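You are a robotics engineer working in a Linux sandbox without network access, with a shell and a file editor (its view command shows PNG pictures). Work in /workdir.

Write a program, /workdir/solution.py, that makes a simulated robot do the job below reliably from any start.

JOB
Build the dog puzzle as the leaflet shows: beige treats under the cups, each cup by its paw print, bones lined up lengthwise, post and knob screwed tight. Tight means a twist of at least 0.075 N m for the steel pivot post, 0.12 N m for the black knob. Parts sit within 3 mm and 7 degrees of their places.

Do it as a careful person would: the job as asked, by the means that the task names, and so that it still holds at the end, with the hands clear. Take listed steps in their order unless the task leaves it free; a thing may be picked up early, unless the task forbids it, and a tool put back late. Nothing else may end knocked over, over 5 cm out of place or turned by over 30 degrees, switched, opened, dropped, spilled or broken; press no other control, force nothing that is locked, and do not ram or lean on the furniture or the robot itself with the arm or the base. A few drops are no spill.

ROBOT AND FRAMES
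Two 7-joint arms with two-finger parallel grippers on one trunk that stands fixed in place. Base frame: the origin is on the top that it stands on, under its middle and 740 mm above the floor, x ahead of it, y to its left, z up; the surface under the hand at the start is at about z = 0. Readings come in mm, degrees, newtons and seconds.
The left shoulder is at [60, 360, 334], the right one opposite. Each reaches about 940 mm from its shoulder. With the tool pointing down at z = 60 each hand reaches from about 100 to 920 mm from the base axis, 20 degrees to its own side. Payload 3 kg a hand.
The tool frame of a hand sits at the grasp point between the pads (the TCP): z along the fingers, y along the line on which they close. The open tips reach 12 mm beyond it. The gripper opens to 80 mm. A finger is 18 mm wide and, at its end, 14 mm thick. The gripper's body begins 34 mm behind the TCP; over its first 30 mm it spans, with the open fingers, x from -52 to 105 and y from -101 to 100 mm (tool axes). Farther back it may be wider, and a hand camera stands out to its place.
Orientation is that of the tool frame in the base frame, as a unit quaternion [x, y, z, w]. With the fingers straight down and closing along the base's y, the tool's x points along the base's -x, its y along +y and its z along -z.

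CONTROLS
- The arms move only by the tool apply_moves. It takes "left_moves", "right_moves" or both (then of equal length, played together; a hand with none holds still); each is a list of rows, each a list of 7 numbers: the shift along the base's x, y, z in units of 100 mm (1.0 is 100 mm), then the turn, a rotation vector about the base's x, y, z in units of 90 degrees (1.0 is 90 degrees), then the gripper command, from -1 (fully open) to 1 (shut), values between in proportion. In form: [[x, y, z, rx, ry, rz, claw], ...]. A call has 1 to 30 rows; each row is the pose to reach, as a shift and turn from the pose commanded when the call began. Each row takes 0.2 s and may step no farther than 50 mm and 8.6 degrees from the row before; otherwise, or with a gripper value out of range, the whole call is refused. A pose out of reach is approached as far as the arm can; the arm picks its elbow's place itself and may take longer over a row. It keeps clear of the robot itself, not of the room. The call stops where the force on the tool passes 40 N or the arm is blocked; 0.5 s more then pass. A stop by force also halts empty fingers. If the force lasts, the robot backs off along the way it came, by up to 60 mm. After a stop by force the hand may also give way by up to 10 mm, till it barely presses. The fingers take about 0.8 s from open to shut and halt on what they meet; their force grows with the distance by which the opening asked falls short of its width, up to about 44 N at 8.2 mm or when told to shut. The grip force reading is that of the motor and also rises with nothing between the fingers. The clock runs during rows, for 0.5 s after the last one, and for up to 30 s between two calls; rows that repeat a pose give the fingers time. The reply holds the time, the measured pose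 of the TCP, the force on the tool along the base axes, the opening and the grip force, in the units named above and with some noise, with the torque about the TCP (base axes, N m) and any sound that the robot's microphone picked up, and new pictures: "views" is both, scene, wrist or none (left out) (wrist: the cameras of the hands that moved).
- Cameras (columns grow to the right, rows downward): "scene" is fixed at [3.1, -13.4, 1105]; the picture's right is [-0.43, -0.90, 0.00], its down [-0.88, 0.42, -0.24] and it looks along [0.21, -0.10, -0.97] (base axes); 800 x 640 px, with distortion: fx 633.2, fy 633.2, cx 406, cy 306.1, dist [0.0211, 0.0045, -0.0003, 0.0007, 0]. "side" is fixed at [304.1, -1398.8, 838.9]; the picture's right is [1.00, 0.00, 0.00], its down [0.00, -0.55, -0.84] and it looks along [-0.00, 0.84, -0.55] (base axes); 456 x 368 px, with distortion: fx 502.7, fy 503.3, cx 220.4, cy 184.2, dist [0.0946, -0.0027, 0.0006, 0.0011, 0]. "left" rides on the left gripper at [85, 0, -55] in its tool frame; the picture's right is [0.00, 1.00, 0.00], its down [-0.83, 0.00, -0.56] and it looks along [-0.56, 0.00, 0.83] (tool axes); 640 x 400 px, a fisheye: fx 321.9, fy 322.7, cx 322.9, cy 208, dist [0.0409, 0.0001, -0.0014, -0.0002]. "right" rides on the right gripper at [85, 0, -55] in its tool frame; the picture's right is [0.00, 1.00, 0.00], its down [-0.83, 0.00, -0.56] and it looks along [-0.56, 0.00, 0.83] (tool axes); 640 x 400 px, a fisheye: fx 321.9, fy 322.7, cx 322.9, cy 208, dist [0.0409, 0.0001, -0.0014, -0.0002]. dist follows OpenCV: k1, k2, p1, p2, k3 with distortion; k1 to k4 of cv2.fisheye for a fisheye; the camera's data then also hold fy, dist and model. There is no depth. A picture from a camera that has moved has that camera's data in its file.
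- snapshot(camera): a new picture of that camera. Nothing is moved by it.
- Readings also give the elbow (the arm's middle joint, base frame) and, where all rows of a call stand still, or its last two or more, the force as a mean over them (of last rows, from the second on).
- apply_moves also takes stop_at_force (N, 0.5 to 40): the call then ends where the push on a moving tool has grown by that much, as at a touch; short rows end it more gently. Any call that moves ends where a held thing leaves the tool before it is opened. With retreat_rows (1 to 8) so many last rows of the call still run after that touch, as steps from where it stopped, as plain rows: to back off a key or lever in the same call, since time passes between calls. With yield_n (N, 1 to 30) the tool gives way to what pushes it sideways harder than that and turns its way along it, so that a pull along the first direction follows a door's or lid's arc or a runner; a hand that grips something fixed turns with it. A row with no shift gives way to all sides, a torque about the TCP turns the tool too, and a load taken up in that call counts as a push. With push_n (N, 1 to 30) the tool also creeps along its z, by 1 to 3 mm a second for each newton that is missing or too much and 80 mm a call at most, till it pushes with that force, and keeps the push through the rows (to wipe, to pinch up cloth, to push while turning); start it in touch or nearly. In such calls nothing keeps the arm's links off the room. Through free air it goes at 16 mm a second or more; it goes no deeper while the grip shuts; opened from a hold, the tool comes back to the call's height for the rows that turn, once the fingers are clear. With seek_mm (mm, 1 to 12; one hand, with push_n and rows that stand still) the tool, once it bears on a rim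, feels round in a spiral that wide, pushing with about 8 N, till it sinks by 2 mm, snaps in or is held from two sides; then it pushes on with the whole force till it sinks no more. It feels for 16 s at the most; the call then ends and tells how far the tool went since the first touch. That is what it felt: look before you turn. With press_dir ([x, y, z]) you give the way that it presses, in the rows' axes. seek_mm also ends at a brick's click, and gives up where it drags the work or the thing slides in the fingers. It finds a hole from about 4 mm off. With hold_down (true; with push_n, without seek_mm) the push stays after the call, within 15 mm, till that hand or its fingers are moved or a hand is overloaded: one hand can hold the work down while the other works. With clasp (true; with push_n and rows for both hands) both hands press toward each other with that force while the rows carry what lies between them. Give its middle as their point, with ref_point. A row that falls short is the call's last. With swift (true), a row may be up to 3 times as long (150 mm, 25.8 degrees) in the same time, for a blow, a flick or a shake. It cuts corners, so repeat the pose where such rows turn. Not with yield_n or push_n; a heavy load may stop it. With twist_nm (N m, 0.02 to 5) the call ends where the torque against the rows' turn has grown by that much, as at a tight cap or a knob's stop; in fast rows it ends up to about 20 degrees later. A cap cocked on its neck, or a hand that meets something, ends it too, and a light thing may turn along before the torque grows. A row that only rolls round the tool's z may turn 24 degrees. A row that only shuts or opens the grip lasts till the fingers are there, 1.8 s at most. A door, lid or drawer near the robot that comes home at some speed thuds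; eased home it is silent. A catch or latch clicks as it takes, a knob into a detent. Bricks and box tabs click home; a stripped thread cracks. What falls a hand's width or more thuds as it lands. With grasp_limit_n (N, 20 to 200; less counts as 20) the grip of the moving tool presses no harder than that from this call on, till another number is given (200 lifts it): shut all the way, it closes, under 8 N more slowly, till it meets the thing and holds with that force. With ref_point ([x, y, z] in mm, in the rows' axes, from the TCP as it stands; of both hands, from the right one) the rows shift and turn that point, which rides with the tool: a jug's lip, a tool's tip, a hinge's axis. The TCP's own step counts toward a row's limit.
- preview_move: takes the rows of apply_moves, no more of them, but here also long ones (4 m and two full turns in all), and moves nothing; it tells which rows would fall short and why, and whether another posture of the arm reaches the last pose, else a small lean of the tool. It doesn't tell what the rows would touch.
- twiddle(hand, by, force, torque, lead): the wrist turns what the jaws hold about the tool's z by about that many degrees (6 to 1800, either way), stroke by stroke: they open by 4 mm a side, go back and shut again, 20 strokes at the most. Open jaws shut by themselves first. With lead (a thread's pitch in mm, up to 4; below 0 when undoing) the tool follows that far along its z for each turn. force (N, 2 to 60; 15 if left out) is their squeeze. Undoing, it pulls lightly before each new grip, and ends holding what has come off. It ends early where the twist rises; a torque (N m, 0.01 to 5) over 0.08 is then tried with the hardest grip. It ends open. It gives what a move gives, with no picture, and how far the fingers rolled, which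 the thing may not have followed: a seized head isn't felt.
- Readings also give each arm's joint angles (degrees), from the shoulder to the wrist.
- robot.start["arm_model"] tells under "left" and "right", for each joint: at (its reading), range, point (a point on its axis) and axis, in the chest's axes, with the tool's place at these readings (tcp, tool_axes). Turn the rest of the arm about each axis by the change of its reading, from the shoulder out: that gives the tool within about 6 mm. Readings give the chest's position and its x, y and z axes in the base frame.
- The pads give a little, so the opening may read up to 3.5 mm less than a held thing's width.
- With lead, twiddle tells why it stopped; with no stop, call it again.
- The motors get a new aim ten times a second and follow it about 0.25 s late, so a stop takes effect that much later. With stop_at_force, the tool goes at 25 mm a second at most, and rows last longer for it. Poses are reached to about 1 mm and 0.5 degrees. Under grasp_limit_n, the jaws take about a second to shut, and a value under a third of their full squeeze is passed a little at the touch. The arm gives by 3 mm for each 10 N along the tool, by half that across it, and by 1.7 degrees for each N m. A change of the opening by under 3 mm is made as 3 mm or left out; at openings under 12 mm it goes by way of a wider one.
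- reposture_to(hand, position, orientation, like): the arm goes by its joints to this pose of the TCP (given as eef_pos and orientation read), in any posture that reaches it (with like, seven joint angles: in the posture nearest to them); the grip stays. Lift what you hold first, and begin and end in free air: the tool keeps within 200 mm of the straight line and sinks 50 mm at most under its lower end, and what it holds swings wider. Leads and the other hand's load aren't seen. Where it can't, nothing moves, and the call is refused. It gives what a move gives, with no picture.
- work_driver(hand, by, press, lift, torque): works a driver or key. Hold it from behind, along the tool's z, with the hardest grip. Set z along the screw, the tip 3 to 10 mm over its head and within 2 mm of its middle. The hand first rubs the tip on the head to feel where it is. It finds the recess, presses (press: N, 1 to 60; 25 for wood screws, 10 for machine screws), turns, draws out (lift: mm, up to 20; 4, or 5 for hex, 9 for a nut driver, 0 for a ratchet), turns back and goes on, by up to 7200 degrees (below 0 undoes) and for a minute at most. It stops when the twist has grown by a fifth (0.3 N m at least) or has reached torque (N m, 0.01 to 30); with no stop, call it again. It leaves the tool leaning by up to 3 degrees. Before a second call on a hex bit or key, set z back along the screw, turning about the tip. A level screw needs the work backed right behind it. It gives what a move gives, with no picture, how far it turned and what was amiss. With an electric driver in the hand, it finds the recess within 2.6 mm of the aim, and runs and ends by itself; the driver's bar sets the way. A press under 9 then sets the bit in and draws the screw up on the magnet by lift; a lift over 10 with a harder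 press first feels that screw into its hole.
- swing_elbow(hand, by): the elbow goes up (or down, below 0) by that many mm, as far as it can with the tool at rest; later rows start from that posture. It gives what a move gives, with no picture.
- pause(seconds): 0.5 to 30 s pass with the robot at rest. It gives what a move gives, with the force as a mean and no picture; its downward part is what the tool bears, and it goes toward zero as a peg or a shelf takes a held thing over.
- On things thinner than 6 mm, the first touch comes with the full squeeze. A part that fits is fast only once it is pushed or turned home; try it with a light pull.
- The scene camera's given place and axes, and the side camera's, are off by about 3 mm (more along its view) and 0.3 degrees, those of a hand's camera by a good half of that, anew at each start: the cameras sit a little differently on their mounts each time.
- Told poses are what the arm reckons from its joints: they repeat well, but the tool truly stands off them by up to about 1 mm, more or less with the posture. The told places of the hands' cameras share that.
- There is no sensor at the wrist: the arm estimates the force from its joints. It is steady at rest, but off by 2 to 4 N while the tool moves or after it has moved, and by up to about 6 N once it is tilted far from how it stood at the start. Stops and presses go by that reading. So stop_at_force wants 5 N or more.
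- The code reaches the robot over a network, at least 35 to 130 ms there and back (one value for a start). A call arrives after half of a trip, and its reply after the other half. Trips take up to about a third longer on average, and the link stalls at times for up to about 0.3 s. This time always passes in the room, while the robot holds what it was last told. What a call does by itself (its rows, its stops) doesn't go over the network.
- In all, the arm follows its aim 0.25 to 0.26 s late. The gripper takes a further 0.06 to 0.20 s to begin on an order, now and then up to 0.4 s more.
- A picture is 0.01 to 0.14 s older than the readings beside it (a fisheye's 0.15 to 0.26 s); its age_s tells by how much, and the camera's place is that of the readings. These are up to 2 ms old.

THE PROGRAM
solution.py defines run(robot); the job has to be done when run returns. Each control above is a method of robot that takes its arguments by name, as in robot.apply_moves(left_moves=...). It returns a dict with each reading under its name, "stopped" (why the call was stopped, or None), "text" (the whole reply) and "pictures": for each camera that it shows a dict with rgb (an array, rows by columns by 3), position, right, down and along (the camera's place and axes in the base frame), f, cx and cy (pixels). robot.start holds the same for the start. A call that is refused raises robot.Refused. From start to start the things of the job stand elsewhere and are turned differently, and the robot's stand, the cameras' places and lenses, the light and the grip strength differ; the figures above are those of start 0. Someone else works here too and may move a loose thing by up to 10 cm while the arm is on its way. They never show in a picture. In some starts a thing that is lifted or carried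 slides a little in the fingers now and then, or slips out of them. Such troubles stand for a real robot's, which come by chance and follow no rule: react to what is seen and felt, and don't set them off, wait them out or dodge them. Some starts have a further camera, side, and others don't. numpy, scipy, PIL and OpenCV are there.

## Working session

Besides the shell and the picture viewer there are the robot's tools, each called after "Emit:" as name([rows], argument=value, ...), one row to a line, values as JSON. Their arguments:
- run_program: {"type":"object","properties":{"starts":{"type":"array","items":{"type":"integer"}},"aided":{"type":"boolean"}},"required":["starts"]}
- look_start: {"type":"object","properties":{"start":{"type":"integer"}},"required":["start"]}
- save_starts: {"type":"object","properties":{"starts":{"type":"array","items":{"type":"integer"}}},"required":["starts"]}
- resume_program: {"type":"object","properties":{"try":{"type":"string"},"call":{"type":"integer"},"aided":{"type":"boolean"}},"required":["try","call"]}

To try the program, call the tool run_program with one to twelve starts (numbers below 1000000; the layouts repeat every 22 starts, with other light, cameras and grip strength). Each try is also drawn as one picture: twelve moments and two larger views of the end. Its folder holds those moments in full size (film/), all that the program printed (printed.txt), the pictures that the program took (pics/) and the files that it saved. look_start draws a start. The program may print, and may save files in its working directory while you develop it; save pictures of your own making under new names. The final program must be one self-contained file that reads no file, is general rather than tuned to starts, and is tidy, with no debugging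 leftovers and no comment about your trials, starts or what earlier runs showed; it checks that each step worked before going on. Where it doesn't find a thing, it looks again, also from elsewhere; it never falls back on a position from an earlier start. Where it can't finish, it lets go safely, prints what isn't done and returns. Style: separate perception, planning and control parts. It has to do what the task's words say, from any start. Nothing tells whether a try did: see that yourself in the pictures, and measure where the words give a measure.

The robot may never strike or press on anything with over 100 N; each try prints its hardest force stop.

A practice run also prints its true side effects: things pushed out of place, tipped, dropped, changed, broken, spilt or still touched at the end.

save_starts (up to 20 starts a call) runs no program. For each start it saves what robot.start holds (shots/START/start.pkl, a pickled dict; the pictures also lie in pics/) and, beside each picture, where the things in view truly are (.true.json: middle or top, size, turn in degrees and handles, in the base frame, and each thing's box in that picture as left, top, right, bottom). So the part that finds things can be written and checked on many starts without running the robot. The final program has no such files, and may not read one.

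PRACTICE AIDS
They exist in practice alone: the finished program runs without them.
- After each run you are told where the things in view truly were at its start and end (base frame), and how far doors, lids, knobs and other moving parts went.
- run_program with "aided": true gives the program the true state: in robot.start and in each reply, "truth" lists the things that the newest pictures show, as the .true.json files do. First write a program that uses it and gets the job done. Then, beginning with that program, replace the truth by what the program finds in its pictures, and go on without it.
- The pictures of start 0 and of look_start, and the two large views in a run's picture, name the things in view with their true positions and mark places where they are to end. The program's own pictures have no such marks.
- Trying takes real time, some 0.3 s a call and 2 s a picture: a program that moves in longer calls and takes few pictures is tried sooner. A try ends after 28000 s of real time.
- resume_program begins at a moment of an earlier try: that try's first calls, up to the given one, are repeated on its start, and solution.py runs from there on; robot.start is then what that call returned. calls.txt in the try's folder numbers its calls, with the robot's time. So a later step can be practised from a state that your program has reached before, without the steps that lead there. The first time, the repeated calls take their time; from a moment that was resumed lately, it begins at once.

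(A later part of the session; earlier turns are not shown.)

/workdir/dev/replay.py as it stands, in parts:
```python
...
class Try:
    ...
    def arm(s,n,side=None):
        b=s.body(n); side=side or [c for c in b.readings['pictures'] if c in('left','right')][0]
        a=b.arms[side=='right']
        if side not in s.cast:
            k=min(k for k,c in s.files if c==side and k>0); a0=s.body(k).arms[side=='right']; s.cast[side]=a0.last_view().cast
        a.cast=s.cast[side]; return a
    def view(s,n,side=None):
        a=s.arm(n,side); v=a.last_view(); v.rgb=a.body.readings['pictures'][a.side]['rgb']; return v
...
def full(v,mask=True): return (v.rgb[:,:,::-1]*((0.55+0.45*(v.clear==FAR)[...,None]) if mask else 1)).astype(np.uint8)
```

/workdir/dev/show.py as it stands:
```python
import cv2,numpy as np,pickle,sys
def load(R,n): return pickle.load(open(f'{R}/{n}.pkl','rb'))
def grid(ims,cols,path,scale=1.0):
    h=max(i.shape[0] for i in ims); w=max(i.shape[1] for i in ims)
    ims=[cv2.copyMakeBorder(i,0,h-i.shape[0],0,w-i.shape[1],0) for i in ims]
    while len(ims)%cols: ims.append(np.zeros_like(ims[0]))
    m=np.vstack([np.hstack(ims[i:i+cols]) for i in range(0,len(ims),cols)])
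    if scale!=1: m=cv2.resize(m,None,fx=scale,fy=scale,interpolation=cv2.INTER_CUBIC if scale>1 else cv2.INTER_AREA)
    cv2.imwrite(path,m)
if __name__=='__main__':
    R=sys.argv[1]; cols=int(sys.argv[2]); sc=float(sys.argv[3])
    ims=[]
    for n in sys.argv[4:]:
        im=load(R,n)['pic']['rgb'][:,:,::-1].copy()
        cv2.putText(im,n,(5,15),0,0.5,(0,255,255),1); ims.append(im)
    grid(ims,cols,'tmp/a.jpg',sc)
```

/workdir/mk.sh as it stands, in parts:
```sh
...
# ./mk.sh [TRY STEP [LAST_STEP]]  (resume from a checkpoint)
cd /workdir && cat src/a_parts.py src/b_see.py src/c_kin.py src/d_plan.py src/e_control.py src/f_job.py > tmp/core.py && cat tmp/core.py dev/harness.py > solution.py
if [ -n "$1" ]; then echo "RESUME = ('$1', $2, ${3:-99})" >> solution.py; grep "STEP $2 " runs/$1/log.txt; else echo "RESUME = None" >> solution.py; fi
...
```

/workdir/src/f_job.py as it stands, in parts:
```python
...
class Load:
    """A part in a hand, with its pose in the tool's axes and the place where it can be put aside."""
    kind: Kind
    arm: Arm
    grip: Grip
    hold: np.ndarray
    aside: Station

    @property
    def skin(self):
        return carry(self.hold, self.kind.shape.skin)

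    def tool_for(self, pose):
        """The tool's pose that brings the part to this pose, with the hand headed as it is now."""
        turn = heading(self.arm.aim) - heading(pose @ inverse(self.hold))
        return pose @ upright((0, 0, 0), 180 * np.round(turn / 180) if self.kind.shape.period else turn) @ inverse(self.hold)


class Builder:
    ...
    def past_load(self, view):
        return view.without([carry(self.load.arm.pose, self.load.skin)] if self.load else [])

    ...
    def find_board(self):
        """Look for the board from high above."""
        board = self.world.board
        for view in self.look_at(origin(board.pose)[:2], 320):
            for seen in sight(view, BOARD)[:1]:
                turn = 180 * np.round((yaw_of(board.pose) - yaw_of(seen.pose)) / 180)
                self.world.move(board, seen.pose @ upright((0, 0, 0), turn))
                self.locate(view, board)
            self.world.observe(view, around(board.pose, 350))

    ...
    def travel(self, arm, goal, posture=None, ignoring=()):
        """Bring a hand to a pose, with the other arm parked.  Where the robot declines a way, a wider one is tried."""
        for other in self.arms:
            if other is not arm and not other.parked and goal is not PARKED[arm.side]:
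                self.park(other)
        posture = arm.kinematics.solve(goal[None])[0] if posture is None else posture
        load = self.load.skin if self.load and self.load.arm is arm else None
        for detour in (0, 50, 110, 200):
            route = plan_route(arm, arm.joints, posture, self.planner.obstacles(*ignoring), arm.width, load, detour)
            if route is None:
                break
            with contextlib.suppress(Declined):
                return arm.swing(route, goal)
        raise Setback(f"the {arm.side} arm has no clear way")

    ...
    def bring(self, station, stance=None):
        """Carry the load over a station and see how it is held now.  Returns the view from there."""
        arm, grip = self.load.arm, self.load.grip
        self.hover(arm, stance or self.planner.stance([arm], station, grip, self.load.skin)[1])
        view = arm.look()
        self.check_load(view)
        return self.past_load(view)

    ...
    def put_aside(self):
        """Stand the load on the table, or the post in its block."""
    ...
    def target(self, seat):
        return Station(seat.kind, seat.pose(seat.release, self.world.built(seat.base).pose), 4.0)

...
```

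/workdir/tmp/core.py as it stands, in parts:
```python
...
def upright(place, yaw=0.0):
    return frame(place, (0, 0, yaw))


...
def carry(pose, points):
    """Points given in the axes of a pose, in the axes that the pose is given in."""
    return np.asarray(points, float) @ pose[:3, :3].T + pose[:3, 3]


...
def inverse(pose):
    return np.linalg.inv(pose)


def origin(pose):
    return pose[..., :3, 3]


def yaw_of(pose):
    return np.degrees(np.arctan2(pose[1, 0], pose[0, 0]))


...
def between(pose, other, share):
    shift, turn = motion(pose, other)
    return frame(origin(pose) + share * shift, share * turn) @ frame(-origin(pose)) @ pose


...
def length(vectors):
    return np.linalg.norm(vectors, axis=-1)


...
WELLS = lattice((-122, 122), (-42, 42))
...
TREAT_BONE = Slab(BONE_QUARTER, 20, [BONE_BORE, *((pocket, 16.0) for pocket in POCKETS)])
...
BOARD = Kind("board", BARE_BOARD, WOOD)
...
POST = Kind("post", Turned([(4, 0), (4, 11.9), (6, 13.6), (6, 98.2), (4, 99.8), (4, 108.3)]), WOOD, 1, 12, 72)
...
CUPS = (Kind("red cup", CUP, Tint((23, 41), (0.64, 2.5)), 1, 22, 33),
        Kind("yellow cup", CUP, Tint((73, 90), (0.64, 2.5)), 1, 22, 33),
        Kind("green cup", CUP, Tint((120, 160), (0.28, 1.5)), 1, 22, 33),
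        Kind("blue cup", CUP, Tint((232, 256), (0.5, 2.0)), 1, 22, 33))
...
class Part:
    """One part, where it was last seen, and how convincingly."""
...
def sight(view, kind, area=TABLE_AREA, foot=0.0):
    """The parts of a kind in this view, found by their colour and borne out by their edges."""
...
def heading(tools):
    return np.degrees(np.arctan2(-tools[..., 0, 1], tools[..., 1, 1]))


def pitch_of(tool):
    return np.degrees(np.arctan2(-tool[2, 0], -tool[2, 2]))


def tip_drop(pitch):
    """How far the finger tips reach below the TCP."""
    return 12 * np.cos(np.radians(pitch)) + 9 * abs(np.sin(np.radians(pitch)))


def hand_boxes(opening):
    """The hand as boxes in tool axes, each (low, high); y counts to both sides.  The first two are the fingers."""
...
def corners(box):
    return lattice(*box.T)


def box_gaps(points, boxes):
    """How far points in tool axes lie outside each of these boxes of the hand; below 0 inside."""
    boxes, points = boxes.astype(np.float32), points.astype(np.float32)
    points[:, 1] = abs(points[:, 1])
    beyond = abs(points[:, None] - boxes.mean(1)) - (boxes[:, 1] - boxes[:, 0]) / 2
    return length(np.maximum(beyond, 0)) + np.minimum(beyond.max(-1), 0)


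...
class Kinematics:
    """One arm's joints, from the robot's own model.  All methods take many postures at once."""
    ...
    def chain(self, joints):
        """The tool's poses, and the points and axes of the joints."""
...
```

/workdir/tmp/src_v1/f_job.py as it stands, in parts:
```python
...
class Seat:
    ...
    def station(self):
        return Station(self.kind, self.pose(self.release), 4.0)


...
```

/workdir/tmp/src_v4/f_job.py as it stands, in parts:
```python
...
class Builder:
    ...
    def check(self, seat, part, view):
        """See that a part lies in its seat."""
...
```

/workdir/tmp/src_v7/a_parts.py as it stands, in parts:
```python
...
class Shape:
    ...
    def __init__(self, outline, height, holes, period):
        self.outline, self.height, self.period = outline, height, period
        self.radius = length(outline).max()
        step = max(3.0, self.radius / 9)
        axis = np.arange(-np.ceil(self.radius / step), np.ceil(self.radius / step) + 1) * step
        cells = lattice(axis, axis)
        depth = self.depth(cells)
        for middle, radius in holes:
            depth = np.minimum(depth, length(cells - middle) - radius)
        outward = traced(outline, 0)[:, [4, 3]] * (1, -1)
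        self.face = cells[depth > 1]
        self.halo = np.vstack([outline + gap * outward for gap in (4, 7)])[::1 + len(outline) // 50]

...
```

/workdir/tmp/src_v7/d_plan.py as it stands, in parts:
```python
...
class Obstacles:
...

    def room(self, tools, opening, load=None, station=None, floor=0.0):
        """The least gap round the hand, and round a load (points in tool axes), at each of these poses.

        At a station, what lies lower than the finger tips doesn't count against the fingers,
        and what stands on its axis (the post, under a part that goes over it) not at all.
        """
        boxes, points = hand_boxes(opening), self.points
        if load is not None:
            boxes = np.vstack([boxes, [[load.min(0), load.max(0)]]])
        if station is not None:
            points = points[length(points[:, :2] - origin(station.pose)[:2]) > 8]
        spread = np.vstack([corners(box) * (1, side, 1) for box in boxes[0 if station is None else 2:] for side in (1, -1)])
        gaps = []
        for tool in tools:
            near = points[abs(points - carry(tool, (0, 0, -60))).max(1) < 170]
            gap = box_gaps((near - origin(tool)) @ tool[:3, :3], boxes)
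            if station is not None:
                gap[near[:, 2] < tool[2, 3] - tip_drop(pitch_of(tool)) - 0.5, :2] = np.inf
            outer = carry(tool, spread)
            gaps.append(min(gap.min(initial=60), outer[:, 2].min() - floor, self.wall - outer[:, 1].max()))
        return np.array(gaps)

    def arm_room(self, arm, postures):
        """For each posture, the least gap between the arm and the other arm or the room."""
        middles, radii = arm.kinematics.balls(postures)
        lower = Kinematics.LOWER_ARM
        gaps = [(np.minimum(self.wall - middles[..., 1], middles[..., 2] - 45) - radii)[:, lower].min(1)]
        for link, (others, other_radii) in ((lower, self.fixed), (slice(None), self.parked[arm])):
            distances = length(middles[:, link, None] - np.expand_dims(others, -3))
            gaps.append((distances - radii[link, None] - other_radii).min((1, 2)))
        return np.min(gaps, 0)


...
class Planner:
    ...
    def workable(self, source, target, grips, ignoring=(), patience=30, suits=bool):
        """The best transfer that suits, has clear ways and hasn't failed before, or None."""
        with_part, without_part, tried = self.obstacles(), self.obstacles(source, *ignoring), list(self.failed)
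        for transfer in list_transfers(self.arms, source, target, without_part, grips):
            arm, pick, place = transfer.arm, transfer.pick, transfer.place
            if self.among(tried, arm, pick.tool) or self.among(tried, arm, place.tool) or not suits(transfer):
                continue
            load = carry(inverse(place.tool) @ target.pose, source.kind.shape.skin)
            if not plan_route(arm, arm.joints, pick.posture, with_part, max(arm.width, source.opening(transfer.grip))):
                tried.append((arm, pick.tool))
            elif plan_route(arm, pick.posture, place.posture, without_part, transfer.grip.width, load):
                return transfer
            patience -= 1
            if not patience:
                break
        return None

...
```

```bash
cd /workdir && cut -c1-250 runs/033_start131/log.txt | head -90
```

```text
#199 t0 calib left [0.4 -1.5 -1.1 0.1 0.0 0.0]
#199 t0 calib right [0.5 -0.7 -0.4 -0.1 0.0 -0.0]
#199 t0 STEP 10 orange bone
#199 t0 plan orange bone [130.5 -528.6 0.0] right 32.33 4.63 Grip(width=55.0, pitch=-31, offset=57.0, side=0.0, skew=0.0) [-148.4 54.3 92.8 169.0 -72.5 85.8 11.3] 180.00 [295.0 39.1 0.0]
#203 t482 REFUSED reposture_to it found no way there; nothing moved
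#203 t482 steer [-76.4 43.5 46.1 29.3 -36.2 -8.5 2.8] [67.6 -70.3 -45.0 6.6 60.0 -45.9 -41.1]
#205 t483 REFUSED reposture_to it found no way there; nothing moved
#205 t483 steer [-84.4 56.7 60.1 30.0 -31.0 -4.9 6.4] [86.9 -88.7 -66.6 6.2 62.4 -39.4 -48.3]
#208 t487 REFUSED reposture_to it found no way there; nothing moved
#208 t487 steer [-4.9 1.6 -4.1 11.1 -7.4 -3.4 6.6] [-0.1 -1.5 0.4 0.1 0.7 -1.4 -0.4]
#210 t490 steered [-15.2 -33.5 22.9 3.2 20.3 -29.9 -13.7]
#211 t492 seen [130.7 -529.0 0.0] 0.83 0.42 False
#213 t496 bottom [130.4 -528.7 -0.1] 0.86 0.79 [38.2 0.1 46.6]
#214 t498 grip 51.70 25.40
#216 t501 held [-0.0 0.9 -0.3] [-0.3 0.1 -0.2] 0.85 0.70 51.70
#220 t515 held [1.5 -0.7 -1.6] [0.2 -0.9 0.1] 0.84 0.71 51.70
#222 t520 lower False -1.71 [-0.0 0.4 -1.7] [0.9 -2.1 1.1]
#225 t524 plan orange bone [295.5 40.1 0.0] left 9.94 -0.06 Grip(width=34, pitch=-16, offset=0.0, side=0.0, skew=0.0) [56.1 8.1 -4.9 149.0 23.0 35.3 31.0] -99.79 direct
#230 t532 seen [296.2 40.9 0.0] 0.78 1.08 False
#232 t537 bottom [296.4 40.9 -0.1] 0.96 0.65 [-4.8 0.0 18.4]
#233 t538 grip 33.80 25.00
#235 t540    stopped: stopped in row 1 (left hand): the held thing left the tool; the commanded pose is now the measured one
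#235 t540 SLIP apply_moves left [296.1 40.8 57.5] from [295.6 40.7 49.3] w 0.00
#235 t540 PRINT the part slipped out of the fingers
#238 t544 plan orange bone [294.6 30.5 0.0] left 17.72 -2.58 Grip(width=34, pitch=-38, offset=0.0, side=0.0, skew=0.0) [46.6 17.4 -1.4 135.1 28.9 60.9 20.8] 80.21 direct
#240 t548 seen [294.6 30.5 0.0] 0.69 0.08 False
#242 t552 bottom [294.5 30.5 -0.0] 0.91 0.63 [-12.0 -0.8 15.9]
#243 t553 grip 33.80 25.30
#245 t556 held [-0.3 0.8 0.2] [-0.2 -0.8 -0.1] 0.89 0.54 33.80
#247 t559 held [0.4 -0.2 -0.2] [0.1 -0.4 -0.8] 0.88 0.55 34.20
#247 t559 base board [12.9 0.6 1.0] 0.39 0.42 0.24
#247 t559 PRINT the board isn't where it was
#253 t570 held [-0.5 -0.0 0.2] [0.0 -0.3 0.7] 0.90 0.54 33.80
#255 t575 lower True 0.85 [0.1 -0.1 0.8] [-0.3 0.2 1.3]
#258 t579 plan orange bone [294.6 30.6 0.0] left 17.47 -2.05 Grip(width=34, pitch=-38, offset=0.0, side=0.0, skew=0.0) [46.5 17.3 -1.4 135.2 29.3 60.7 20.9] 80.21 direct
#260 t582 seen [294.4 30.5 0.0] 0.70 0.22 False
#262 t586 bottom [294.5 30.7 0.2] 0.93 0.63 [-12.0 -0.2 15.3]
#263 t587 grip 33.80 25.00
#265 t590 held [-0.1 0.6 0.4] [-0.2 -1.0 -0.1] 0.88 0.54 33.80
#267 t593 held [0.6 -0.0 0.1] [-0.0 -0.2 0.0] 0.86 0.54 33.80
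#267 t593 base board [13.0 0.4 1.0] 0.47 0.40 0.23
#267 t593 PRINT the board isn't where it was
#273 t604 held [-0.1 -0.1 -0.0] [0.0 -0.2 0.1] 0.83 0.53 33.80
#273 t604 base board [12.9 0.2 1.3] 0.13 0.35 0.23
#273 t604 PRINT the board isn't where it was
#279 t615 held [0.1 -0.2 0.1] [0.1 -0.1 0.1] 0.82 0.53 33.80
#279 t615 base board [-1.6 -10.1 0.3] 0.39 0.25 0.22
#279 t615 PRINT the board isn't where it was
#285 t627 held [-0.7 0.5 0.2] [-0.1 -0.0 -0.1] 0.89 0.54 33.80
#287 t632 lower True 0.99 [0.3 0.3 1.0] [-0.8 -0.8 3.1]
#290 t635 plan orange bone [294.5 30.7 0.0] left 17.51 -2.16 Grip(width=34, pitch=-38, offset=0.0, side=0.0, skew=0.0) [46.5 17.3 -1.4 135.2 29.2 60.8 20.9] 80.21 direct
#292 t638 seen [294.7 30.8 0.0] 0.71 0.18 False
#294 t642 bottom [294.6 30.8 0.2] 0.89 0.63 [-12.0 -0.3 15.2]
#295 t644 grip 33.80 24.70
#297 t646 held [-0.1 0.6 0.0] [-0.2 -0.8 0.0] 0.89 0.54 33.80
#299 t650 held [0.6 -0.3 0.3] [0.0 -0.1 0.1] 0.91 0.53 33.80
#299 t650 base board [11.9 -7.1 0.9] 0.21 0.46 0.24
#299 t650 PRINT the board isn't where it was
#303 t656 PRINT Not done: orange bone, brown treat, brown treat, teal bone, brown treat, brown treat, white bone, collar, knob
#305 t661 held [-0.5 0.3 0.2] [-0.1 -0.3 -0.1] 0.87 0.54 33.80
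#307 t666 lower True 0.73 [0.2 -0.1 0.7] [0.6 -0.9 3.8]
#313 t674 END real 273.75 cpu 26.39
```

View /workdir/runs/033_start131/film.png

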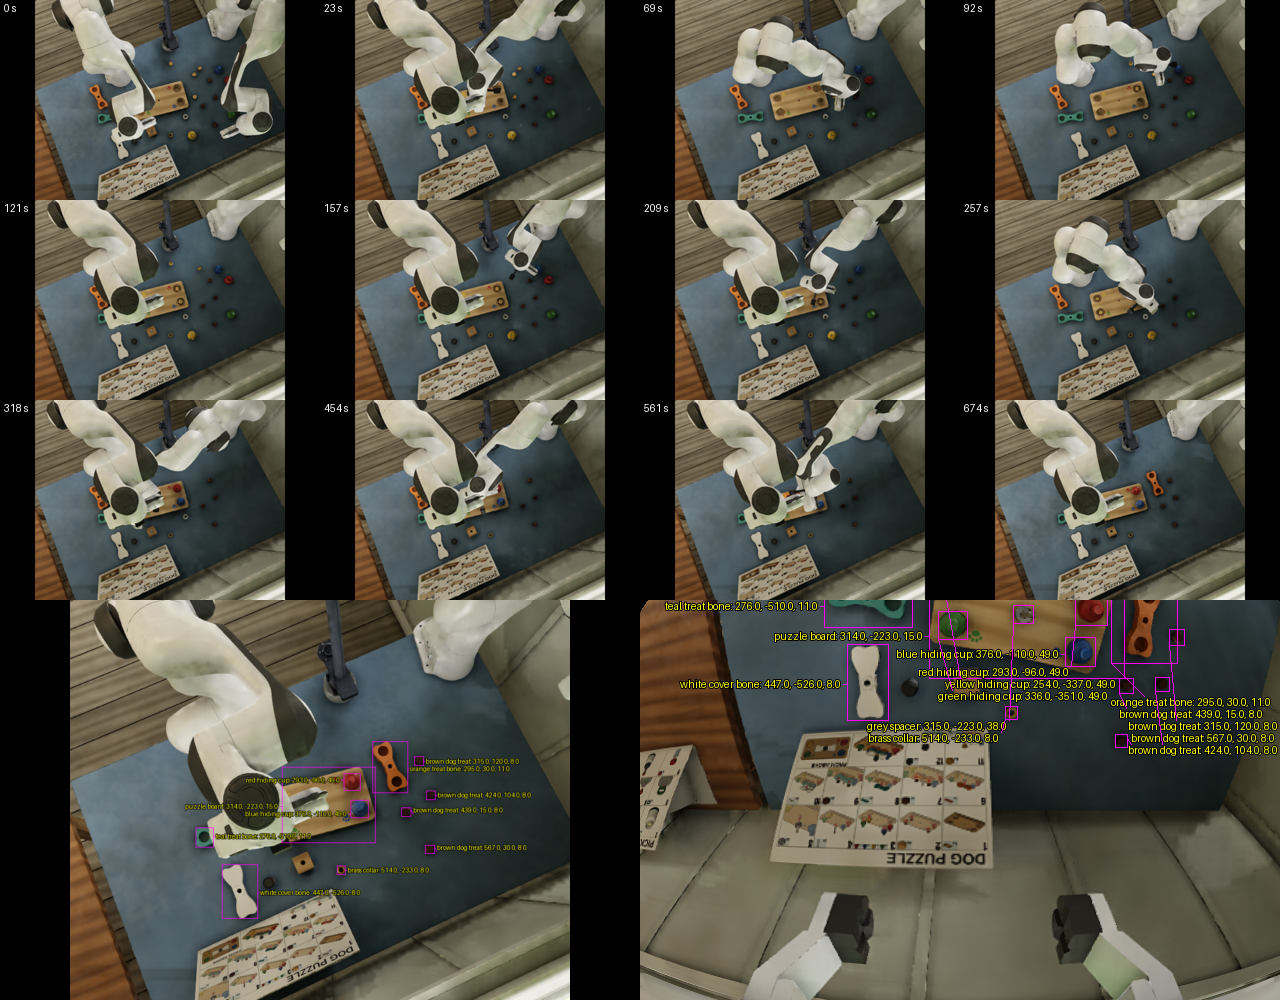

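```bash
cd /workdir && cat > tmp/v.py <<'E'
import sys; sys.path.insert(0,'dev')
from replay import *
for R,lo,hi in (('031_start131',185,264),('033_start131',199,256)):
  T=Try(R)
  last=None
  for n in range(lo,hi):
    name,kw,r=T.rec[n]
    if not isinstance(r,dict) or 'time_s' not in r: 
        if R[:3]=='033': print(n,name,str(r)[:60])
        continue
    b=[ (t['centre'],t['yaw']) for t in r.get('truth',[]) if 'board' in t['name']]
    if R[:3]=='033': print(n,name,np.round(r['right_eef_pos']),np.round(r['right_joint angles']),np.round(r['left_eef_pos']),b,r['stopped'],np.round(r['right_wrist_force']))
    elif b and b!=last: print(n,b); last=b
E
python3 tmp/v.py | cut -c1-220
```

```text
185 [([303.0, -211.0, 15.0], -100.0)]
199 skipped {}
200 reposture_to [ 400. -330.  600.] [  5. -33.  -0. 111.   0. 102.   5.] [497.  48. 419.] [([303.0, -211.0, 15.0], -100.0)] None [ 0. -3.  0.]
201 reposture_to [ 400. -330.  600.] [  5. -33.  -0. 111.   0. 102.   5.] [400. 330. 600.] [([303.0, -211.0, 15.0], -100.0)] None [ 0. -3.  0.]
202 reposture_to [ 279. -585.  189.] [-72.  11.  47. 140. -36.  94.   8.] [400. 330. 600.] [([303.0, -211.0, 15.0], -100.0)] None [ 1.  0. -1.]
203 reposture_to it found no way there; nothing moved
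204 reposture_to [ 280. -585.  239.] [-72.   1.  47. 140. -32.  97.   0.] [400. 330. 600.] [([303.0, -211.0, 15.0], -100.0)] None [ 0. -2. -0.]
205 reposture_to it found no way there; nothing moved
206 reposture_to [ 295. -517.  280.] [-66.  -8.  50. 140. -21. 103.  -2.] [400. 330. 600.] [([303.0, -211.0, 15.0], -100.0)] None [-1. -2.  2.]
207 reposture_to [ 231. -580.  135.] [-144.   53.   97.  158.  -65.   89.    5.] [400. 330. 600.] [([303.0, -211.0, 15.0], -100.0)] None [0. 0. 1.]
208 reposture_to it found no way there; nothing moved
209 preview_move {'stopped': None, 'text': 'every row is in reach', 'every ro
210 apply_moves [ 187. -524.   95.] [-164.   21.  116.  172.  -52.   56.   -2.] [400. 330. 600.] [([303.0, -211.0, 15.0], -100.0)] None [ 1. -1.  1.]
211 apply_moves [ 188. -524.   95.] [-164.   21.  116.  172.  -52.   56.   -2.] [400. 330. 600.] [([303.0, -211.0, 15.0], -100.0)] None [ 1. -1.  1.]
212 preview_move {'stopped': None, 'text': 'every row is in reach', 'every ro
213 apply_moves [ 187. -524.   20.] [-158.  -21.  129.  172.   -4.   21.  -31.] [400. 330. 600.] [([303.0, -211.0, 15.0], -100.0)] None [-0. -1.  0.]
214 apply_moves [ 187. -524.   20.] [-158.  -21.  129.  172.   -4.   21.  -31.] [400. 330. 600.] [([303.0, -211.0, 15.0], -100.0)] None [ 1. -1.  6.]
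215 apply_moves [ 187. -525.   50.] [-137.  -13.  104.  174.  -14.   29.  -26.] [400. 330. 600.] [([303.0, -211.0, 15.0], -100.0)] None [ 1. -1.  0.]
216 apply_moves [ 187. -525.   95.] [-162.   21.  114.  172.  -52.   56.   -2.] [400. 330. 600.] [([303.0, -211.0, 15.0], -100.0)] None [-0. -1. -1.]
217 reposture_to [ 310. -683.  155.] [-154.  -15.  111.  141.  -12.   55.  -41.] [400. 330. 600.] [([303.0, -211.0, 15.0], -100.0)] None [ 1. -1. -1.]
218 reposture_to [ 514. -311.  189.] [-54.  -2.  67. 144. -42.  43. -42.] [400. 330. 600.] [([303.0, -211.0, 15.0], -100.0)] None [ 2. -4.  0.]
219 reposture_to [237.  39.  95.] [ 65.  11.   5. 147. -73.  32. -43.] [400. 330. 600.] [([303.0, -211.0, 15.0], -100.0)] None [ 2. -2. -2.]
220 apply_moves [238.  39.  95.] [ 64.  11.   5. 147. -73.  31. -44.] [400. 330. 600.] [([303.0, -211.0, 15.0], -100.0)] None [ 2. -2. -3.]
221 apply_moves [240.  39.  29.] [ 67.  23.   2. 142. -85.  30. -30.] [400. 330. 600.] [([303.0, -211.0, 15.0], -100.0)] None [ 2. -1. -1.]
222 apply_moves [240.  40.  20.] [ 67.  24.   2. 141. -87.  30. -28.] [400. 330. 600.] [([303.0, -211.0, 15.0], -100.0)] None [ 1. -2.  1.]
223 apply_moves [240.  40.  20.] [ 67.  25.   2. 141. -86.  30. -30.] [400. 330. 600.] [([303.0, -211.0, 15.0], -100.0)] None [ 2. -2. -1.]
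224 apply_moves [240.  39.  49.] [ 66.  19.   3. 144. -81.  30. -35.] [400. 330. 600.] [([303.0, -211.0, 15.0], -100.0)] None [ 2. -2. -2.]
225 apply_moves [240.  39.  94.] [ 65.  11.   4. 147. -73.  31. -44.] [400. 330. 600.] [([303.0, -211.0, 15.0], -100.0)] None [ 2. -2. -2.]
226 reposture_to [ 500. -141.  369.] [ 34. -11.   3. 129. -36.  67. -20.] [400. 330. 600.] [([303.0, -211.0, 15.0], -100.0)] None [ 2.  0. -1.]
227 reposture_to [ 400. -330.  600.] [  5. -33.   0. 111.   0. 102.   5.] [400. 330. 600.] [([303.0, -211.0, 15.0], -100.0)] None [ 0. -1.  0.]
228 reposture_to [ 400. -330.  600.] [  5. -33.   0. 111.  -0. 103.   5.] [448. 114. 345.] [([303.0, -211.0, 15.0], -100.0)] None [ 1. -2.  0.]
229 reposture_to [ 400. -330.  600.] [  5. -33.   0. 111.  -0. 103.   5.] [296.  41.  93.] [([303.0, -211.0, 15.0], -100.0)] None [ 1. -2. -0.]
230 apply_moves [ 400. -330.  600.] [  5. -33.   0. 111.   0. 102.   5.] [296.  41.  94.] [([303.0, -211.0, 15.0], -100.0)] None [ 1. -2. -0.]
231 preview_move {'stopped': None, 'text': 'every row is in reach', 'every ro
232 apply_moves [ 400. -330.  600.] [  5. -33.   0. 111.  -0. 103.   5.] [297.  41.  19.] [([303.0, -211.0, 15.0], -100.0)] None [ 1. -2. -0.]
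233 apply_moves [ 400. -330.  600.] [  5. -33.   0. 111.  -0. 103.   5.] [297.  41.  19.] [([303.0, -211.0, 15.0], -100.0)] None [ 1. -2. -0.]
234 apply_moves [ 400. -330.  600.] [  5. -33.   0. 111.   0. 103.   5.] [296.  41.  49.] [([303.0, -211.0, 15.0], -100.0)] None [ 1. -2. -0.]
235 apply_moves [ 400. -330.  600.] [  5. -33.   0. 111.   0. 103.   5.] [296.  41.  58.] [([303.0, -211.0, 15.0], -100.0)] stopped in row 1 (left hand): the held thing left the tool; the commanded pose is now the measur
236 apply_moves [ 400. -330.  600.] [  5. -33.   0. 111.  -0. 103.   5.] [296.  41.  57.] [([303.0, -211.0, 15.0], -100.0)] None [ 1. -2. -0.]
237 apply_moves [ 400. -330.  600.] [  5. -33.   0. 111.   0. 103.   5.] [296.  41. 178.] [([303.0, -211.0, 15.0], -100.0)] None [ 1. -2. -0.]
238 apply_moves [ 400. -330.  600.] [  5. -33.   0. 111.   0. 103.   5.] [296.  41. 178.] [([303.0, -211.0, 15.0], -100.0)] None [ 1. -2. -0.]
239 reposture_to [ 400. -330.  600.] [  5. -33.   0. 111.  -0. 102.   5.] [295.  30.  94.] [([303.0, -211.0, 15.0], -100.0)] None [ 1. -2. -0.]
240 apply_moves [ 400. -330.  600.] [  5. -33.   0. 111.   0. 103.   5.] [294.  30.  95.] [([303.0, -211.0, 15.0], -100.0)] None [ 1. -2. -0.]
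241 preview_move {'stopped': None, 'text': 'every row is in reach', 'every ro
242 apply_moves [ 400. -330.  600.] [  5. -33.   0. 111.   0. 103.   5.] [295.  31.  20.] [([303.0, -211.0, 15.0], -100.0)] None [ 1. -2. -0.]
243 apply_moves [ 400. -330.  600.] [  5. -33.   0. 111.  -0. 103.   5.] [295.  31.  20.] [([303.0, -211.0, 15.0], -100.0)] None [ 1. -2. -0.]
244 apply_moves [ 400. -330.  600.] [  5. -33.   0. 111.   0. 103.   5.] [295.  31.  50.] [([303.0, -211.0, 15.0], -100.0)] None [ 1. -2. -0.]
245 apply_moves [ 400. -330.  600.] [  5. -33.   0. 111.   0. 102.   5.] [295.  31.  95.] [([303.0, -211.0, 15.0], -100.0)] None [ 1. -2. -0.]
246 reposture_to [ 400. -330.  600.] [  5. -33.   0. 111.  -0. 103.   5.] [ 304. -210.  172.] [([314.0, -223.0, 15.0], -99.0)] None [ 1. -2. -0.]
247 apply_moves [ 400. -330.  600.] [  5. -33.   0. 111.  -0. 103.   5.] [ 304. -210.  172.] [([314.0, -223.0, 15.0], -99.0)] None [ 1. -2. -0.]
248 apply_moves [ 400. -330.  600.] [  5. -33.   0. 111.   0. 103.   5.] [ 303. -210.  200.] [([314.0, -223.0, 15.0], -99.0)] None [ 1. -2. -0.]
249 apply_moves [ 400. -330.  600.] [  5. -33.   0. 111.   0. 103.   5.] [ 304. -210.  200.] [([314.0, -223.0, 15.0], -99.0)] None [ 1. -2. -0.]
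250 reposture_to [ 400. -330.  600.] [  5. -33.   0. 111.   0. 102.   5.] [ 304. -211.  320.] [([314.0, -223.0, 15.0], -99.0)] None [ 1. -2. -0.]
251 apply_moves [ 400. -330.  600.] [  5. -33.   0. 111.   0. 103.   5.] [ 304. -211.  320.] [([314.0, -223.0, 15.0], -99.0)] None [ 1. -2. -0.]
252 reposture_to [ 400. -330.  600.] [  5. -33.   0. 111.   0. 102.   5.] [295.  31.  95.] [([314.0, -223.0, 15.0], -99.0)] None [ 1. -2. -0.]
253 apply_moves [ 400. -330.  600.] [  5. -33.   0. 111.   0. 103.   5.] [295.  31.  95.] [([314.0, -223.0, 15.0], -99.0)] None [ 1. -2. -0.]
254 apply_moves [ 400. -330.  600.] [  5. -33.   0. 111.  -0. 103.   5.] [295.  30.  27.] [([314.0, -223.0, 15.0], -99.0)] None [ 1. -2. -0.]
255 apply_moves [ 400. -330.  600.] [  5. -33.   0. 111.   0. 103.   5.] [295.  30.  21.] [([314.0, -223.0, 15.0], -99.0)] stopped in row 5 (left hand): the force on the tool changed by as much as was asked; the commande
```

```bash
cd /workdir && cat > tmp/v.py <<'E'
import sys; sys.path.insert(0,'dev')
from replay import *
T=Try('033_start131')
r0,r1=T.rec[245][2],T.rec[246][2]; kw=T.rec[246][1]
print(r0['left_joint angles'],r1['left_joint angles'],np.round(kw['like'],1),r1['time_s']-r0['time_s']); print(r1['text'])
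K=Kinematics(T.rec[0][2],'left')
q=np.linspace(r0['left_joint angles'],r1['left_joint angles'],21)
tools=K.chain(q)[0]
hold=inverse(tools[0])@upright((294.5,30.5,75),-2.5)
post=Part(POST,upright((303,-211,18.1))).skin
B=upright((303,-211,0),-100)
cups=np.vstack([Part(CUPS[0],upright(carry(B,(*w,23)))).skin for w in WELLS])
for k,t in enumerate(tools):
    out=[]
    for tt in (t,between(tools[0],tools[-1],k/20)):
        bone=carry(tt@hold,TREAT_BONE.skin)
        hb=hand_boxes(34)
        out+= [origin(tt).round(),round(heading(tt)),round(pitch_of(tt)),*(round(float(length(bone[:,None]-P).min())) for P in(post,cups)),*(round(float(box_gaps(carry(inverse(tt),P),hb).min())) for P in (post,cups)),'|']
    print(*out)
E
python3 tmp/v.py | cut -c1-620
```

```text
[44.5, 17.4, 0.6, 135.1, 28.4, 60.6, 21.4] [71.5, 19.6, -3.4, 123.0, 79.9, 20.0, 75.5] [ 69.7  19.5  -1.5 123.1  79.6  19.5  75.5] 2.2999999999999545
time_s: 558.0
left_eef_pos: [303.8, -210.4, 172.2]
left_orientation: [-0.609, 0.723, -0.209, -0.248]
left_wrist_force: [0.8, -2.0, 0.4]
left_torque: [0.43, -0.03, 0.01]
left_gripper_width: 34.2
left_finger_force: 24.8
left_joint angles: [71.5, 19.6, -3.4, 123.0, 79.9, 20.0, 75.5]
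left_elbow: [122.9, 187.0, 604.0]
right_eef_pos: [400.0, -330.0, 600.1]
right_orientation: [0.001, 1.0, -0.002, -0.001]
right_wrist_force: [1.0, -2.2, -0.5]
right_torque: [0.28, 0.13, 0.01]
right_gripper_width: 62.7
right_finger_force: 0.2
right_joint angles: [4.7, -33.1, 0.3, 110.7, -0.1, 102.6, 5.0]
right_elbow: [-43.0, -368.1, 644.1]
chest position: [-0.1, -0.2, 334.0]
chest axes: [[1.0, 0.0, 0.0], [0.0, 1.0, 0.0], [0.0, 0.0, 1.0]]
[295.  31.  95.] -2 -38 209 79 133 53 | [295.  31.  95.] -2 -38 209 79 133 53 |
[297.  14.  96.] 1 -37 197 61 119 46 | [295.  19.  99.] 2 -38 201 67 124 49 |
[299.  -2.  98.] 5 -35 177 46 105 44 | [296.   7. 102.] 6 -38 186 56 115 48 |
[301. -18. 100.] 9 -34 158 28 93 33 | [296.  -6. 106.] 10 -38 170 44 106 45 |
[303. -34. 103.] 13 -33 138 13 83 27 | [297. -18. 110.] 14 -38 155 33 99 39 |
[305. -49. 106.] 17 -33 119 9 75 27 | [297. -30. 114.] 18 -38 139 26 93 36 |
[306. -63. 109.] 21 -32 101 13 71 30 | [297. -42. 118.] 22 -38 124 24 90 36 |
[308. -78. 113.] 25 -32 83 16 70 30 | [298. -54. 122.] 27 -38 108 28 88 37 |
[309. -91. 117.] 29 -31 66 18 73 29 | [298. -66. 126.] 31 -38 93 32 87 40 |
[ 310. -105.  121.] 33 -31 49 26 67 30 | [299. -78. 130.] 35 -38 78 36 88 42 |
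[ 311. -117.  125.] 38 -32 34 36 56 34 | [299. -90. 134.] 39 -38 63 40 82 44 |
[ 311. -129.  130.] 42 -32 19 44 47 41 | [ 299. -102.  137.] 43 -38 48 43 72 48 |
[ 311. -141.  134.] 46 -32 7 48 39 51 | [ 300. -115.  141.] 47 -38 34 48 62 51 |
[ 312. -152.  139.] 50 -33 0 52 34 62 | [ 300. -127.  145.] 51 -38 22 51 53 58 |
[ 311. -162.  144.] 55 -33 2 56 29 74 | [ 301. -139.  149.] 55 -38 11 55 45 66 |
[ 311. -172.  149.] 59 -34 7 61 27 85 | [ 301. -151.  153.] 60 -38 7 59 39 77 |
[ 310. -181.  154.] 63 -35 12 66 27 93 | [ 301. -163.  157.] 64 -38 11 63 36 88 |
[ 309. -190.  158.] 67 -36 17 72 28 98 | [ 302. -175.  161.] 68 -38 15 69 33 95 |
[ 307. -197.  163.] 72 -36 20 78 28 104 | [ 302. -187.  165.] 72 -38 19 75 31 101 |
[ 305. -205.  168.] 76 -37 24 84 29 109 | [ 303. -199.  169.] 76 -38 25 82 30 107 |
[ 303. -211.  172.] 80 -38 29 90 33 115 | [ 303. -211.  172.] 80 -38 29 90 33 115 |
```

```bash
cd /workdir && python3 - <<'E'
p='dev/replay.py'; s=open(p).read()
s=s.replace("""        if side not in s.cast:
""","""        if side not in s.cast and s.rec[1][0]=='skipped': s.cast[side]=pickle.load(open(s.R+'/check.pkl','rb'))[0]['arms'][side=='right']['cast']
        if side not in s.cast:
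""")
open(p,'w').write(s)
E
cat > tmp/v.py <<'E'
import sys; sys.path.insert(0,'dev')
from replay import *
T=Try('033_start131')
ims=[]
for n in (247,249,251,273):
    v=T.view(n,'left'); ims.append(np.clip(full(v)*1.3,0,255).astype(np.uint8))
    print(n,[(origin(p.pose),yaw_of(p.pose),p.score) for p in sight(v,BOARD)])
cv2.imwrite('tmp/a.png',np.vstack([np.hstack(ims[:2]),np.hstack(ims[2:])]))
E
python3 tmp/v.py | cut -c1-620
```

```text
247 []
249 []
251 []
273 []
```

View /workdir/tmp/a.png

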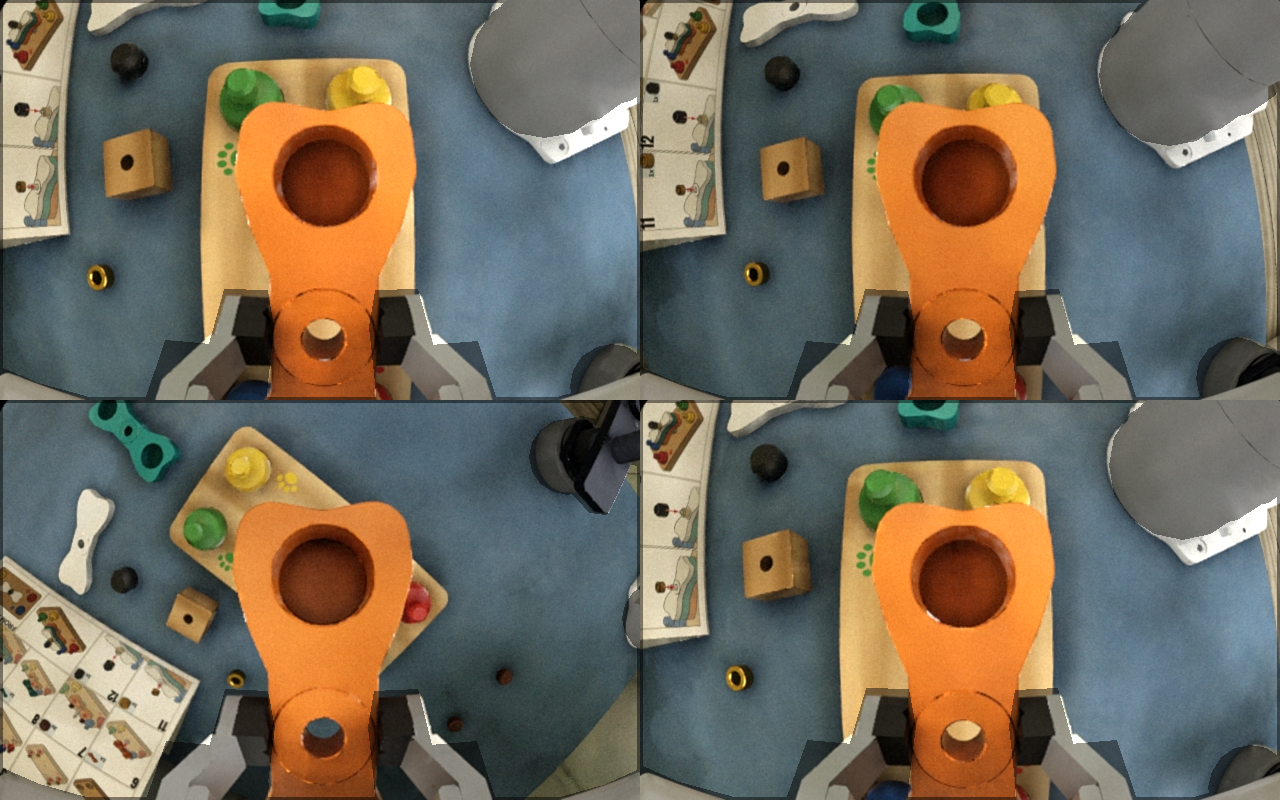

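```bash
cd /workdir && cat dev/events.py | head -50; python3 dev/events.py 02 03 2>&1 | tail -60 | cut -c1-200
```

```text
"""Disturbance statistics from the logs."""
import sys,glob,re,os,collections
slide=collections.defaultdict(list); moved=collections.defaultdict(list); slips=[]; n=0; lifts=collections.Counter()
for R in sys.argv[1:]:
  for d in sorted(glob.glob(f'/workdir/runs/{R}*')):
    if not os.path.exists(d+'/log.txt'): continue
    n+=1; kind=''; st=os.path.basename(d).split('start')[1]
    for l in open(d+'/log.txt').read().split('\n'):
        w=l.split()
        if len(w)<4 or not l.startswith('#'): continue
        v=[float(x) for x in re.findall(r'-?\d+\.\d+',l)]
        if w[2]=='plan': kind=re.search(r'plan (.*?) \[',l)[1]; kind='cup' if 'cup' in kind else kind
        if w[2]=='grip': lifts[kind]+=1
        if w[2]=='held' and v[2]<-2 and v[6]>.4: slide[kind].append(f'{st}:{-v[2]:.0f}')
        if w[2]=='seen' and v[4]>12 or "isn't between" in l: moved[kind].append(st)
        if w[2]=='SLIP': slips.append((st,kind,w[3][:5],re.findall(r'\[[^\]]*\]',l)))
print(n,'runs',dict(lifts)); print('slides'); [print(' ',k,' '.join(v)) for k,v in slide.items()]
print('moved'); [print(' ',k,' '.join(dict.fromkeys(v))) for k,v in moved.items()]
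print('slips'); [print(' ',*s) for s in slips]
41 runs {'beige treat': 140, 'cup': 149, 'post': 34, 'spacer': 34, 'orange bone': 55, 'brown treat': 124, 'teal bone': 31, 'white bone': 32, 'collar': 31, 'knob': 35}
slides
  beige treat 2:3 3:2 12:4 121:3 128:2
  orange bone 4:5 124:18 128:2 138:8 153:5
  cup 12:7 126:4 128:2 136:6 136:8 153:3
  white bone 12:6 111:4 117:3 127:2 146:2 153:7
  brown treat 121:2 126:4 153:4
  teal bone 138:6 153:3
moved
  cup 2 125 126 130 133 143
  beige treat 12
  orange bone 124
  white bone 141
  knob 150
slips
  116 knob apply ['[518.8 -262.6 91.6]', '[519.0 -262.3 45.8]']
  117 knob apply ['[438.5 -314.6 45.8]', '[438.5 -315.1 16.2]']
  117 knob apply ['[437.9 -314.6 46.5]', '[437.8 -315.0 16.2]']
  128 cup repos ['[540.6 253.9 129.1]', '[545.9 463.4 120.0]']
  131 cup apply ['[276.5 199.0 120.3]', '[276.7 199.0 75.2]']
  138 knob repos ['[519.0 -262.4 90.9]', '[518.9 -262.2 90.7]']
  143 cup repos ['[534.8 187.0 119.7]', '[534.5 187.1 119.8]']
  143 cup repos ['[575.0 168.8 122.9]', '[565.6 217.6 120.0]']
  131 orange bone apply ['[296.1 40.8 57.5]', '[295.6 40.7 49.3]']
```

```bash
cd /workdir && python3 - <<'E'
p='src/d_plan.py'; s=open(p).read()
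old=s[s.index('    def room(self, tools, opening, load=None'):s.index('    def arm_room(')]
new='''    def room(self, tools, opening, load=None, station=None, floor=0.0):
        """The least gap round the hand, and round a load (a part, placed in tool axes), at each of these poses.

        At a station, what lies lower than the finger tips doesn't count against the fingers,
        and what stands on its axis (the post, under a part that goes over it) not at all.
        """
        boxes, points = hand_boxes(opening), self.points
        if station is not None:
            points = points[length(points[:, :2] - origin(station.pose)[:2]) > 8]
        spread = np.vstack([corners(box) * (1, side, 1) for box in boxes[0 if station is None else 2:] for side in (1, -1)])
        if load is not None:
            spread = np.vstack([spread, load.skin])
        gaps = []
        for tool in tools:
            near = points[abs(points - carry(tool, (0, 0, -60))).max(1) < 170]
            gap = box_gaps(carry(inverse(tool), near), boxes)
            if station is not None:
                gap[near[:, 2] < tool[2, 3] - tip_drop(pitch_of(tool)) - 0.5, :2] = np.inf
            if load is not None:
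                gap = np.c_[gap, box_gaps(carry(inverse(tool @ load.pose), near), load.kind.shape.box[None])]
            outer = carry(tool, spread)
            gaps.append(min(gap.min(initial=60), outer[:, 2].min() - floor, self.wall - outer[:, 1].max()))
        return np.array(gaps)

'''
s=s.replace(old,new)
s=s.replace("""            load = carry(inverse(place.tool) @ target.pose, source.kind.shape.skin)
""","""            load = Part(source.kind, inverse(place.tool) @ target.pose)
""")
open(p,'w').write(s)
p='src/a_parts.py'; s=open(p).read()
s=s.replace("""        self.radius = length(outline).max()
""","""        self.radius = length(outline).max()
        self.box = np.array([(*outline.min(0), 0), (*outline.max(0), height)])
""")
open(p,'w').write(s)
p='src/f_job.py'; s=open(p).read()
s=s.replace("""    @property
    def skin(self):
        return carry(self.hold, self.kind.shape.skin)
""","""    @property
    def part(self):
        return Part(self.kind, self.hold)
""")
s=s.replace("carry(self.load.arm.pose, self.load.skin)","carry(self.load.arm.pose, self.load.part.skin)")
s=s.replace("load = self.load.skin if self.load","load = self.load.part if self.load")
s=s.replace("station, grip, self.load.skin)","station, grip, self.load.part)")
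s=s.replace('''        """Look for the board from high above."""
        board = self.world.board
''','''        """Look for the board from high above, with an empty hand."""
        if self.load:
            self.put_aside()
        board = self.world.board
''')
open(p,'w').write(s)
E
grep -n "load.skin" src/*.py; ./mk.sh 031_start138 18 18
```

```text
src/d_plan.py:36:            spread = np.vstack([spread, load.skin])
#357 t770 STEP 18 knob
2020 tmp/core.py
```

Emit:
resume_program(try="031_start138", call=357, aided=true)

```text
start 138: the program ran to its end; ended at 994 s after 39 calls; force stops 0; side effects: none; picture: runs/034_start138/film.png
truly, at the start (base frame, mm): puzzle board middle [285.0, -228.0, 15.0], turned -80.0 degrees; beige dog treat middle [180.0, 18.0, 8.0], turned -89.0 degrees; red hiding cup middle [328.0, 164.0, 26.0], turned -161.0 degrees; beige dog treat middle [372.0, -23.0, 8.0], turned 85.0 degrees; blue hiding cup middle [184.0, 182.0, 26.0], turned -113.0 degrees; beige dog treat middle [383.0, 45.0, 8.0], turned -89.0 degrees; yellow hiding cup middle [442.0, -249.0, 26.0], turned -15.0 degrees; beige dog treat middle [256.0, 15.0, 8.0], turned -114.0 degrees; green hiding cup middle [413.0, 233.0, 26.0], turned 114.0 degrees; orange treat bone middle [111.0, -509.0, 11.0], turned -126.0 degrees; brown dog treat middle [436.0, -24.0, 8.0], turned -36.0 degrees; brown dog treat middle [342.0, 100.0, 8.0], turned -99.0 degrees; teal treat bone middle [286.0, -523.0, 11.0], turned -99.0 degrees; brown dog treat middle [487.0, -176.0, 8.0], turned 107.0 degrees; brown dog treat middle [477.0, 27.0, 8.0], turned 28.0 degrees; white cover bone middle [452.0, -482.0, 8.0], turned 24.0 degrees
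truly, at the end (base frame, mm): puzzle board middle [285.0, -227.0, 15.0], turned -80.0 degrees; beige dog treat middle [264.0, -354.0, 22.0], turned -124.0 degrees; red hiding cup middle [222.0, -114.0, 49.0], turned 178.0 degrees; beige dog treat middle [306.0, -100.0, 22.0], turned 80.0 degrees; blue hiding cup middle [306.0, -100.0, 49.0], turned -104.0 degrees; beige dog treat middle [348.0, -340.0, 22.0], turned 177.0 degrees; yellow hiding cup middle [265.0, -354.0, 49.0], turned -50.0 degrees; beige dog treat middle [223.0, -114.0, 22.0], turned -117.0 degrees; green hiding cup middle [348.0, -340.0, 49.0], turned 3.0 degrees; orange treat bone middle [286.0, -226.0, 56.0], turned 100.0 degrees; brown dog treat middle [294.0, -276.0, 56.0], turned 35.0 degrees; brown dog treat middle [277.0, -177.0, 78.0], turned -151.0 degrees; teal treat bone middle [285.0, -227.0, 77.0], turned 100.0 degrees; brown dog treat middle [277.0, -176.0, 57.0], turned 56.0 degrees; brown dog treat middle [294.0, -276.0, 77.0], turned -21.0 degrees; white cover bone middle [285.0, -227.0, 95.0], turned 100.0 degrees
the left arm was stopped: stopped (left hand): the held thing left the tool; the commanded pose is now the measured one
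```

```bash
cd /workdir && cut -c1-220 runs/034_start138/log.txt | head -50; cat > tmp/v.py <<'E'
import sys; sys.path.insert(0,'dev')
from replay import *
T=Try('034_start138')
ks=[k for k in T.files if k[0]>0]; print(ks)
ims=[]
for n,side in ks[:12]:
    v=T.view(n,side); im=np.clip(full(v,False)*1.3,0,255).astype(np.uint8); cv2.putText(im,str(n),(5,30),0,1,(255,255,255),2); ims.append(cv2.resize(im,None,fx=.66,fy=.66,interpolation=cv2.INTER_AREA))
ims+=[ims[0]*0]*(-len(ims)%3)
cv2.imwrite('tmp/a.png',np.vstack([np.hstack(ims[k:k+3]) for k in range(0,len(ims),3)]))
E
python3 tmp/v.py | cut -c1-620
```

```text
#357 t0 calib left [0.7 -0.9 0.6 -0.1 0.1 0.0]
#357 t0 calib right [2.0 -1.2 -0.1 -0.1 0.0 -0.1]
#357 t0 STEP 18 knob
#357 t0 plan knob [518.7 -262.2 0.0] left 0.62 -165.00 Grip(width=33, pitch=0, offset=0.0, side=0.0, skew=0.0) [53.6 59.0 -0.0 62.2 0.0 58.8 -111.4] -140.24 direct
#359 t776 seen [518.8 -261.8 0.0] 0.40 0.40 False
#361 t780 bottom [519.1 -262.0 0.3] 0.78 1.00 [0.1 0.0 15.5]
#362 t782 grip 33.90 33.50
#365 t785 SLIP reposture_to left [519.3 -261.9 90.8] from [519.4 -261.7 91.0] w 0.00
#365 t785 PRINT the left arm was stopped: stopped (left hand): the held thing left the tool; the commanded pose is now the measured one
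#368 t789 plan knob [539.0 -297.7 0.0] left 12.41 -30.00 Grip(width=33, pitch=8, offset=0.0, side=0.0, skew=0.0) [54.5 65.4 0.1 52.2 -4.2 55.2 26.7] -5.24 direct
#371 t797 seen [539.2 -297.3 0.0] 0.29 0.49 False
#373 t802 bottom [538.9 -297.1 0.5] 0.86 1.00 [2.7 -0.1 16.1]
#374 t804 grip 34.10 34.00
#378 t810 held [0.6 0.5 -0.1] [-0.1 0.1 -0.0] 0.96 0.78 34.10
#378 t810 base board [0.6 0.6 0.2] -0.15 0.97 0.29
#381 t815 lower True 1.20 [0.1 0.1 1.2] [-0.4 -1.5 -0.7]
#386 t824 base board [-0.5 -0.7 0.4] 0.03 0.94 0.44
#388 t871 twiddle False 720.00 None [285.3 -226.7 138.5] 69.22 [22.8 42.0 51.5 107.2 -42.3 52.1 -195.7]
#389 t923 twiddle False 720.00 None [285.2 -226.7 135.7] 68.65 [19.2 45.6 55.9 107.0 -46.8 53.7 -194.1]
#390 t984 twiddle True 671.00 the twist at the wrist rose to the torque asked for [285.3 -227.0 133.1] 128.31 [25.5 40.6 48.0 107.3 -38.7 50.2 -138.8]
#393 t988 base board [-0.0 0.1 0.4] 0.04 0.98 0.41
#393 t988 rest knob [0.4 -0.8 1.7] 0.00 0.84 1.00
#396 t994 END real 314.19 cpu 3.80
[(359, 'left'), (361, 'left'), (368, 'left'), (371, 'left'), (373, 'left'), (378, 'left'), (384, 'left'), (386, 'left'), (393, 'left')]
```

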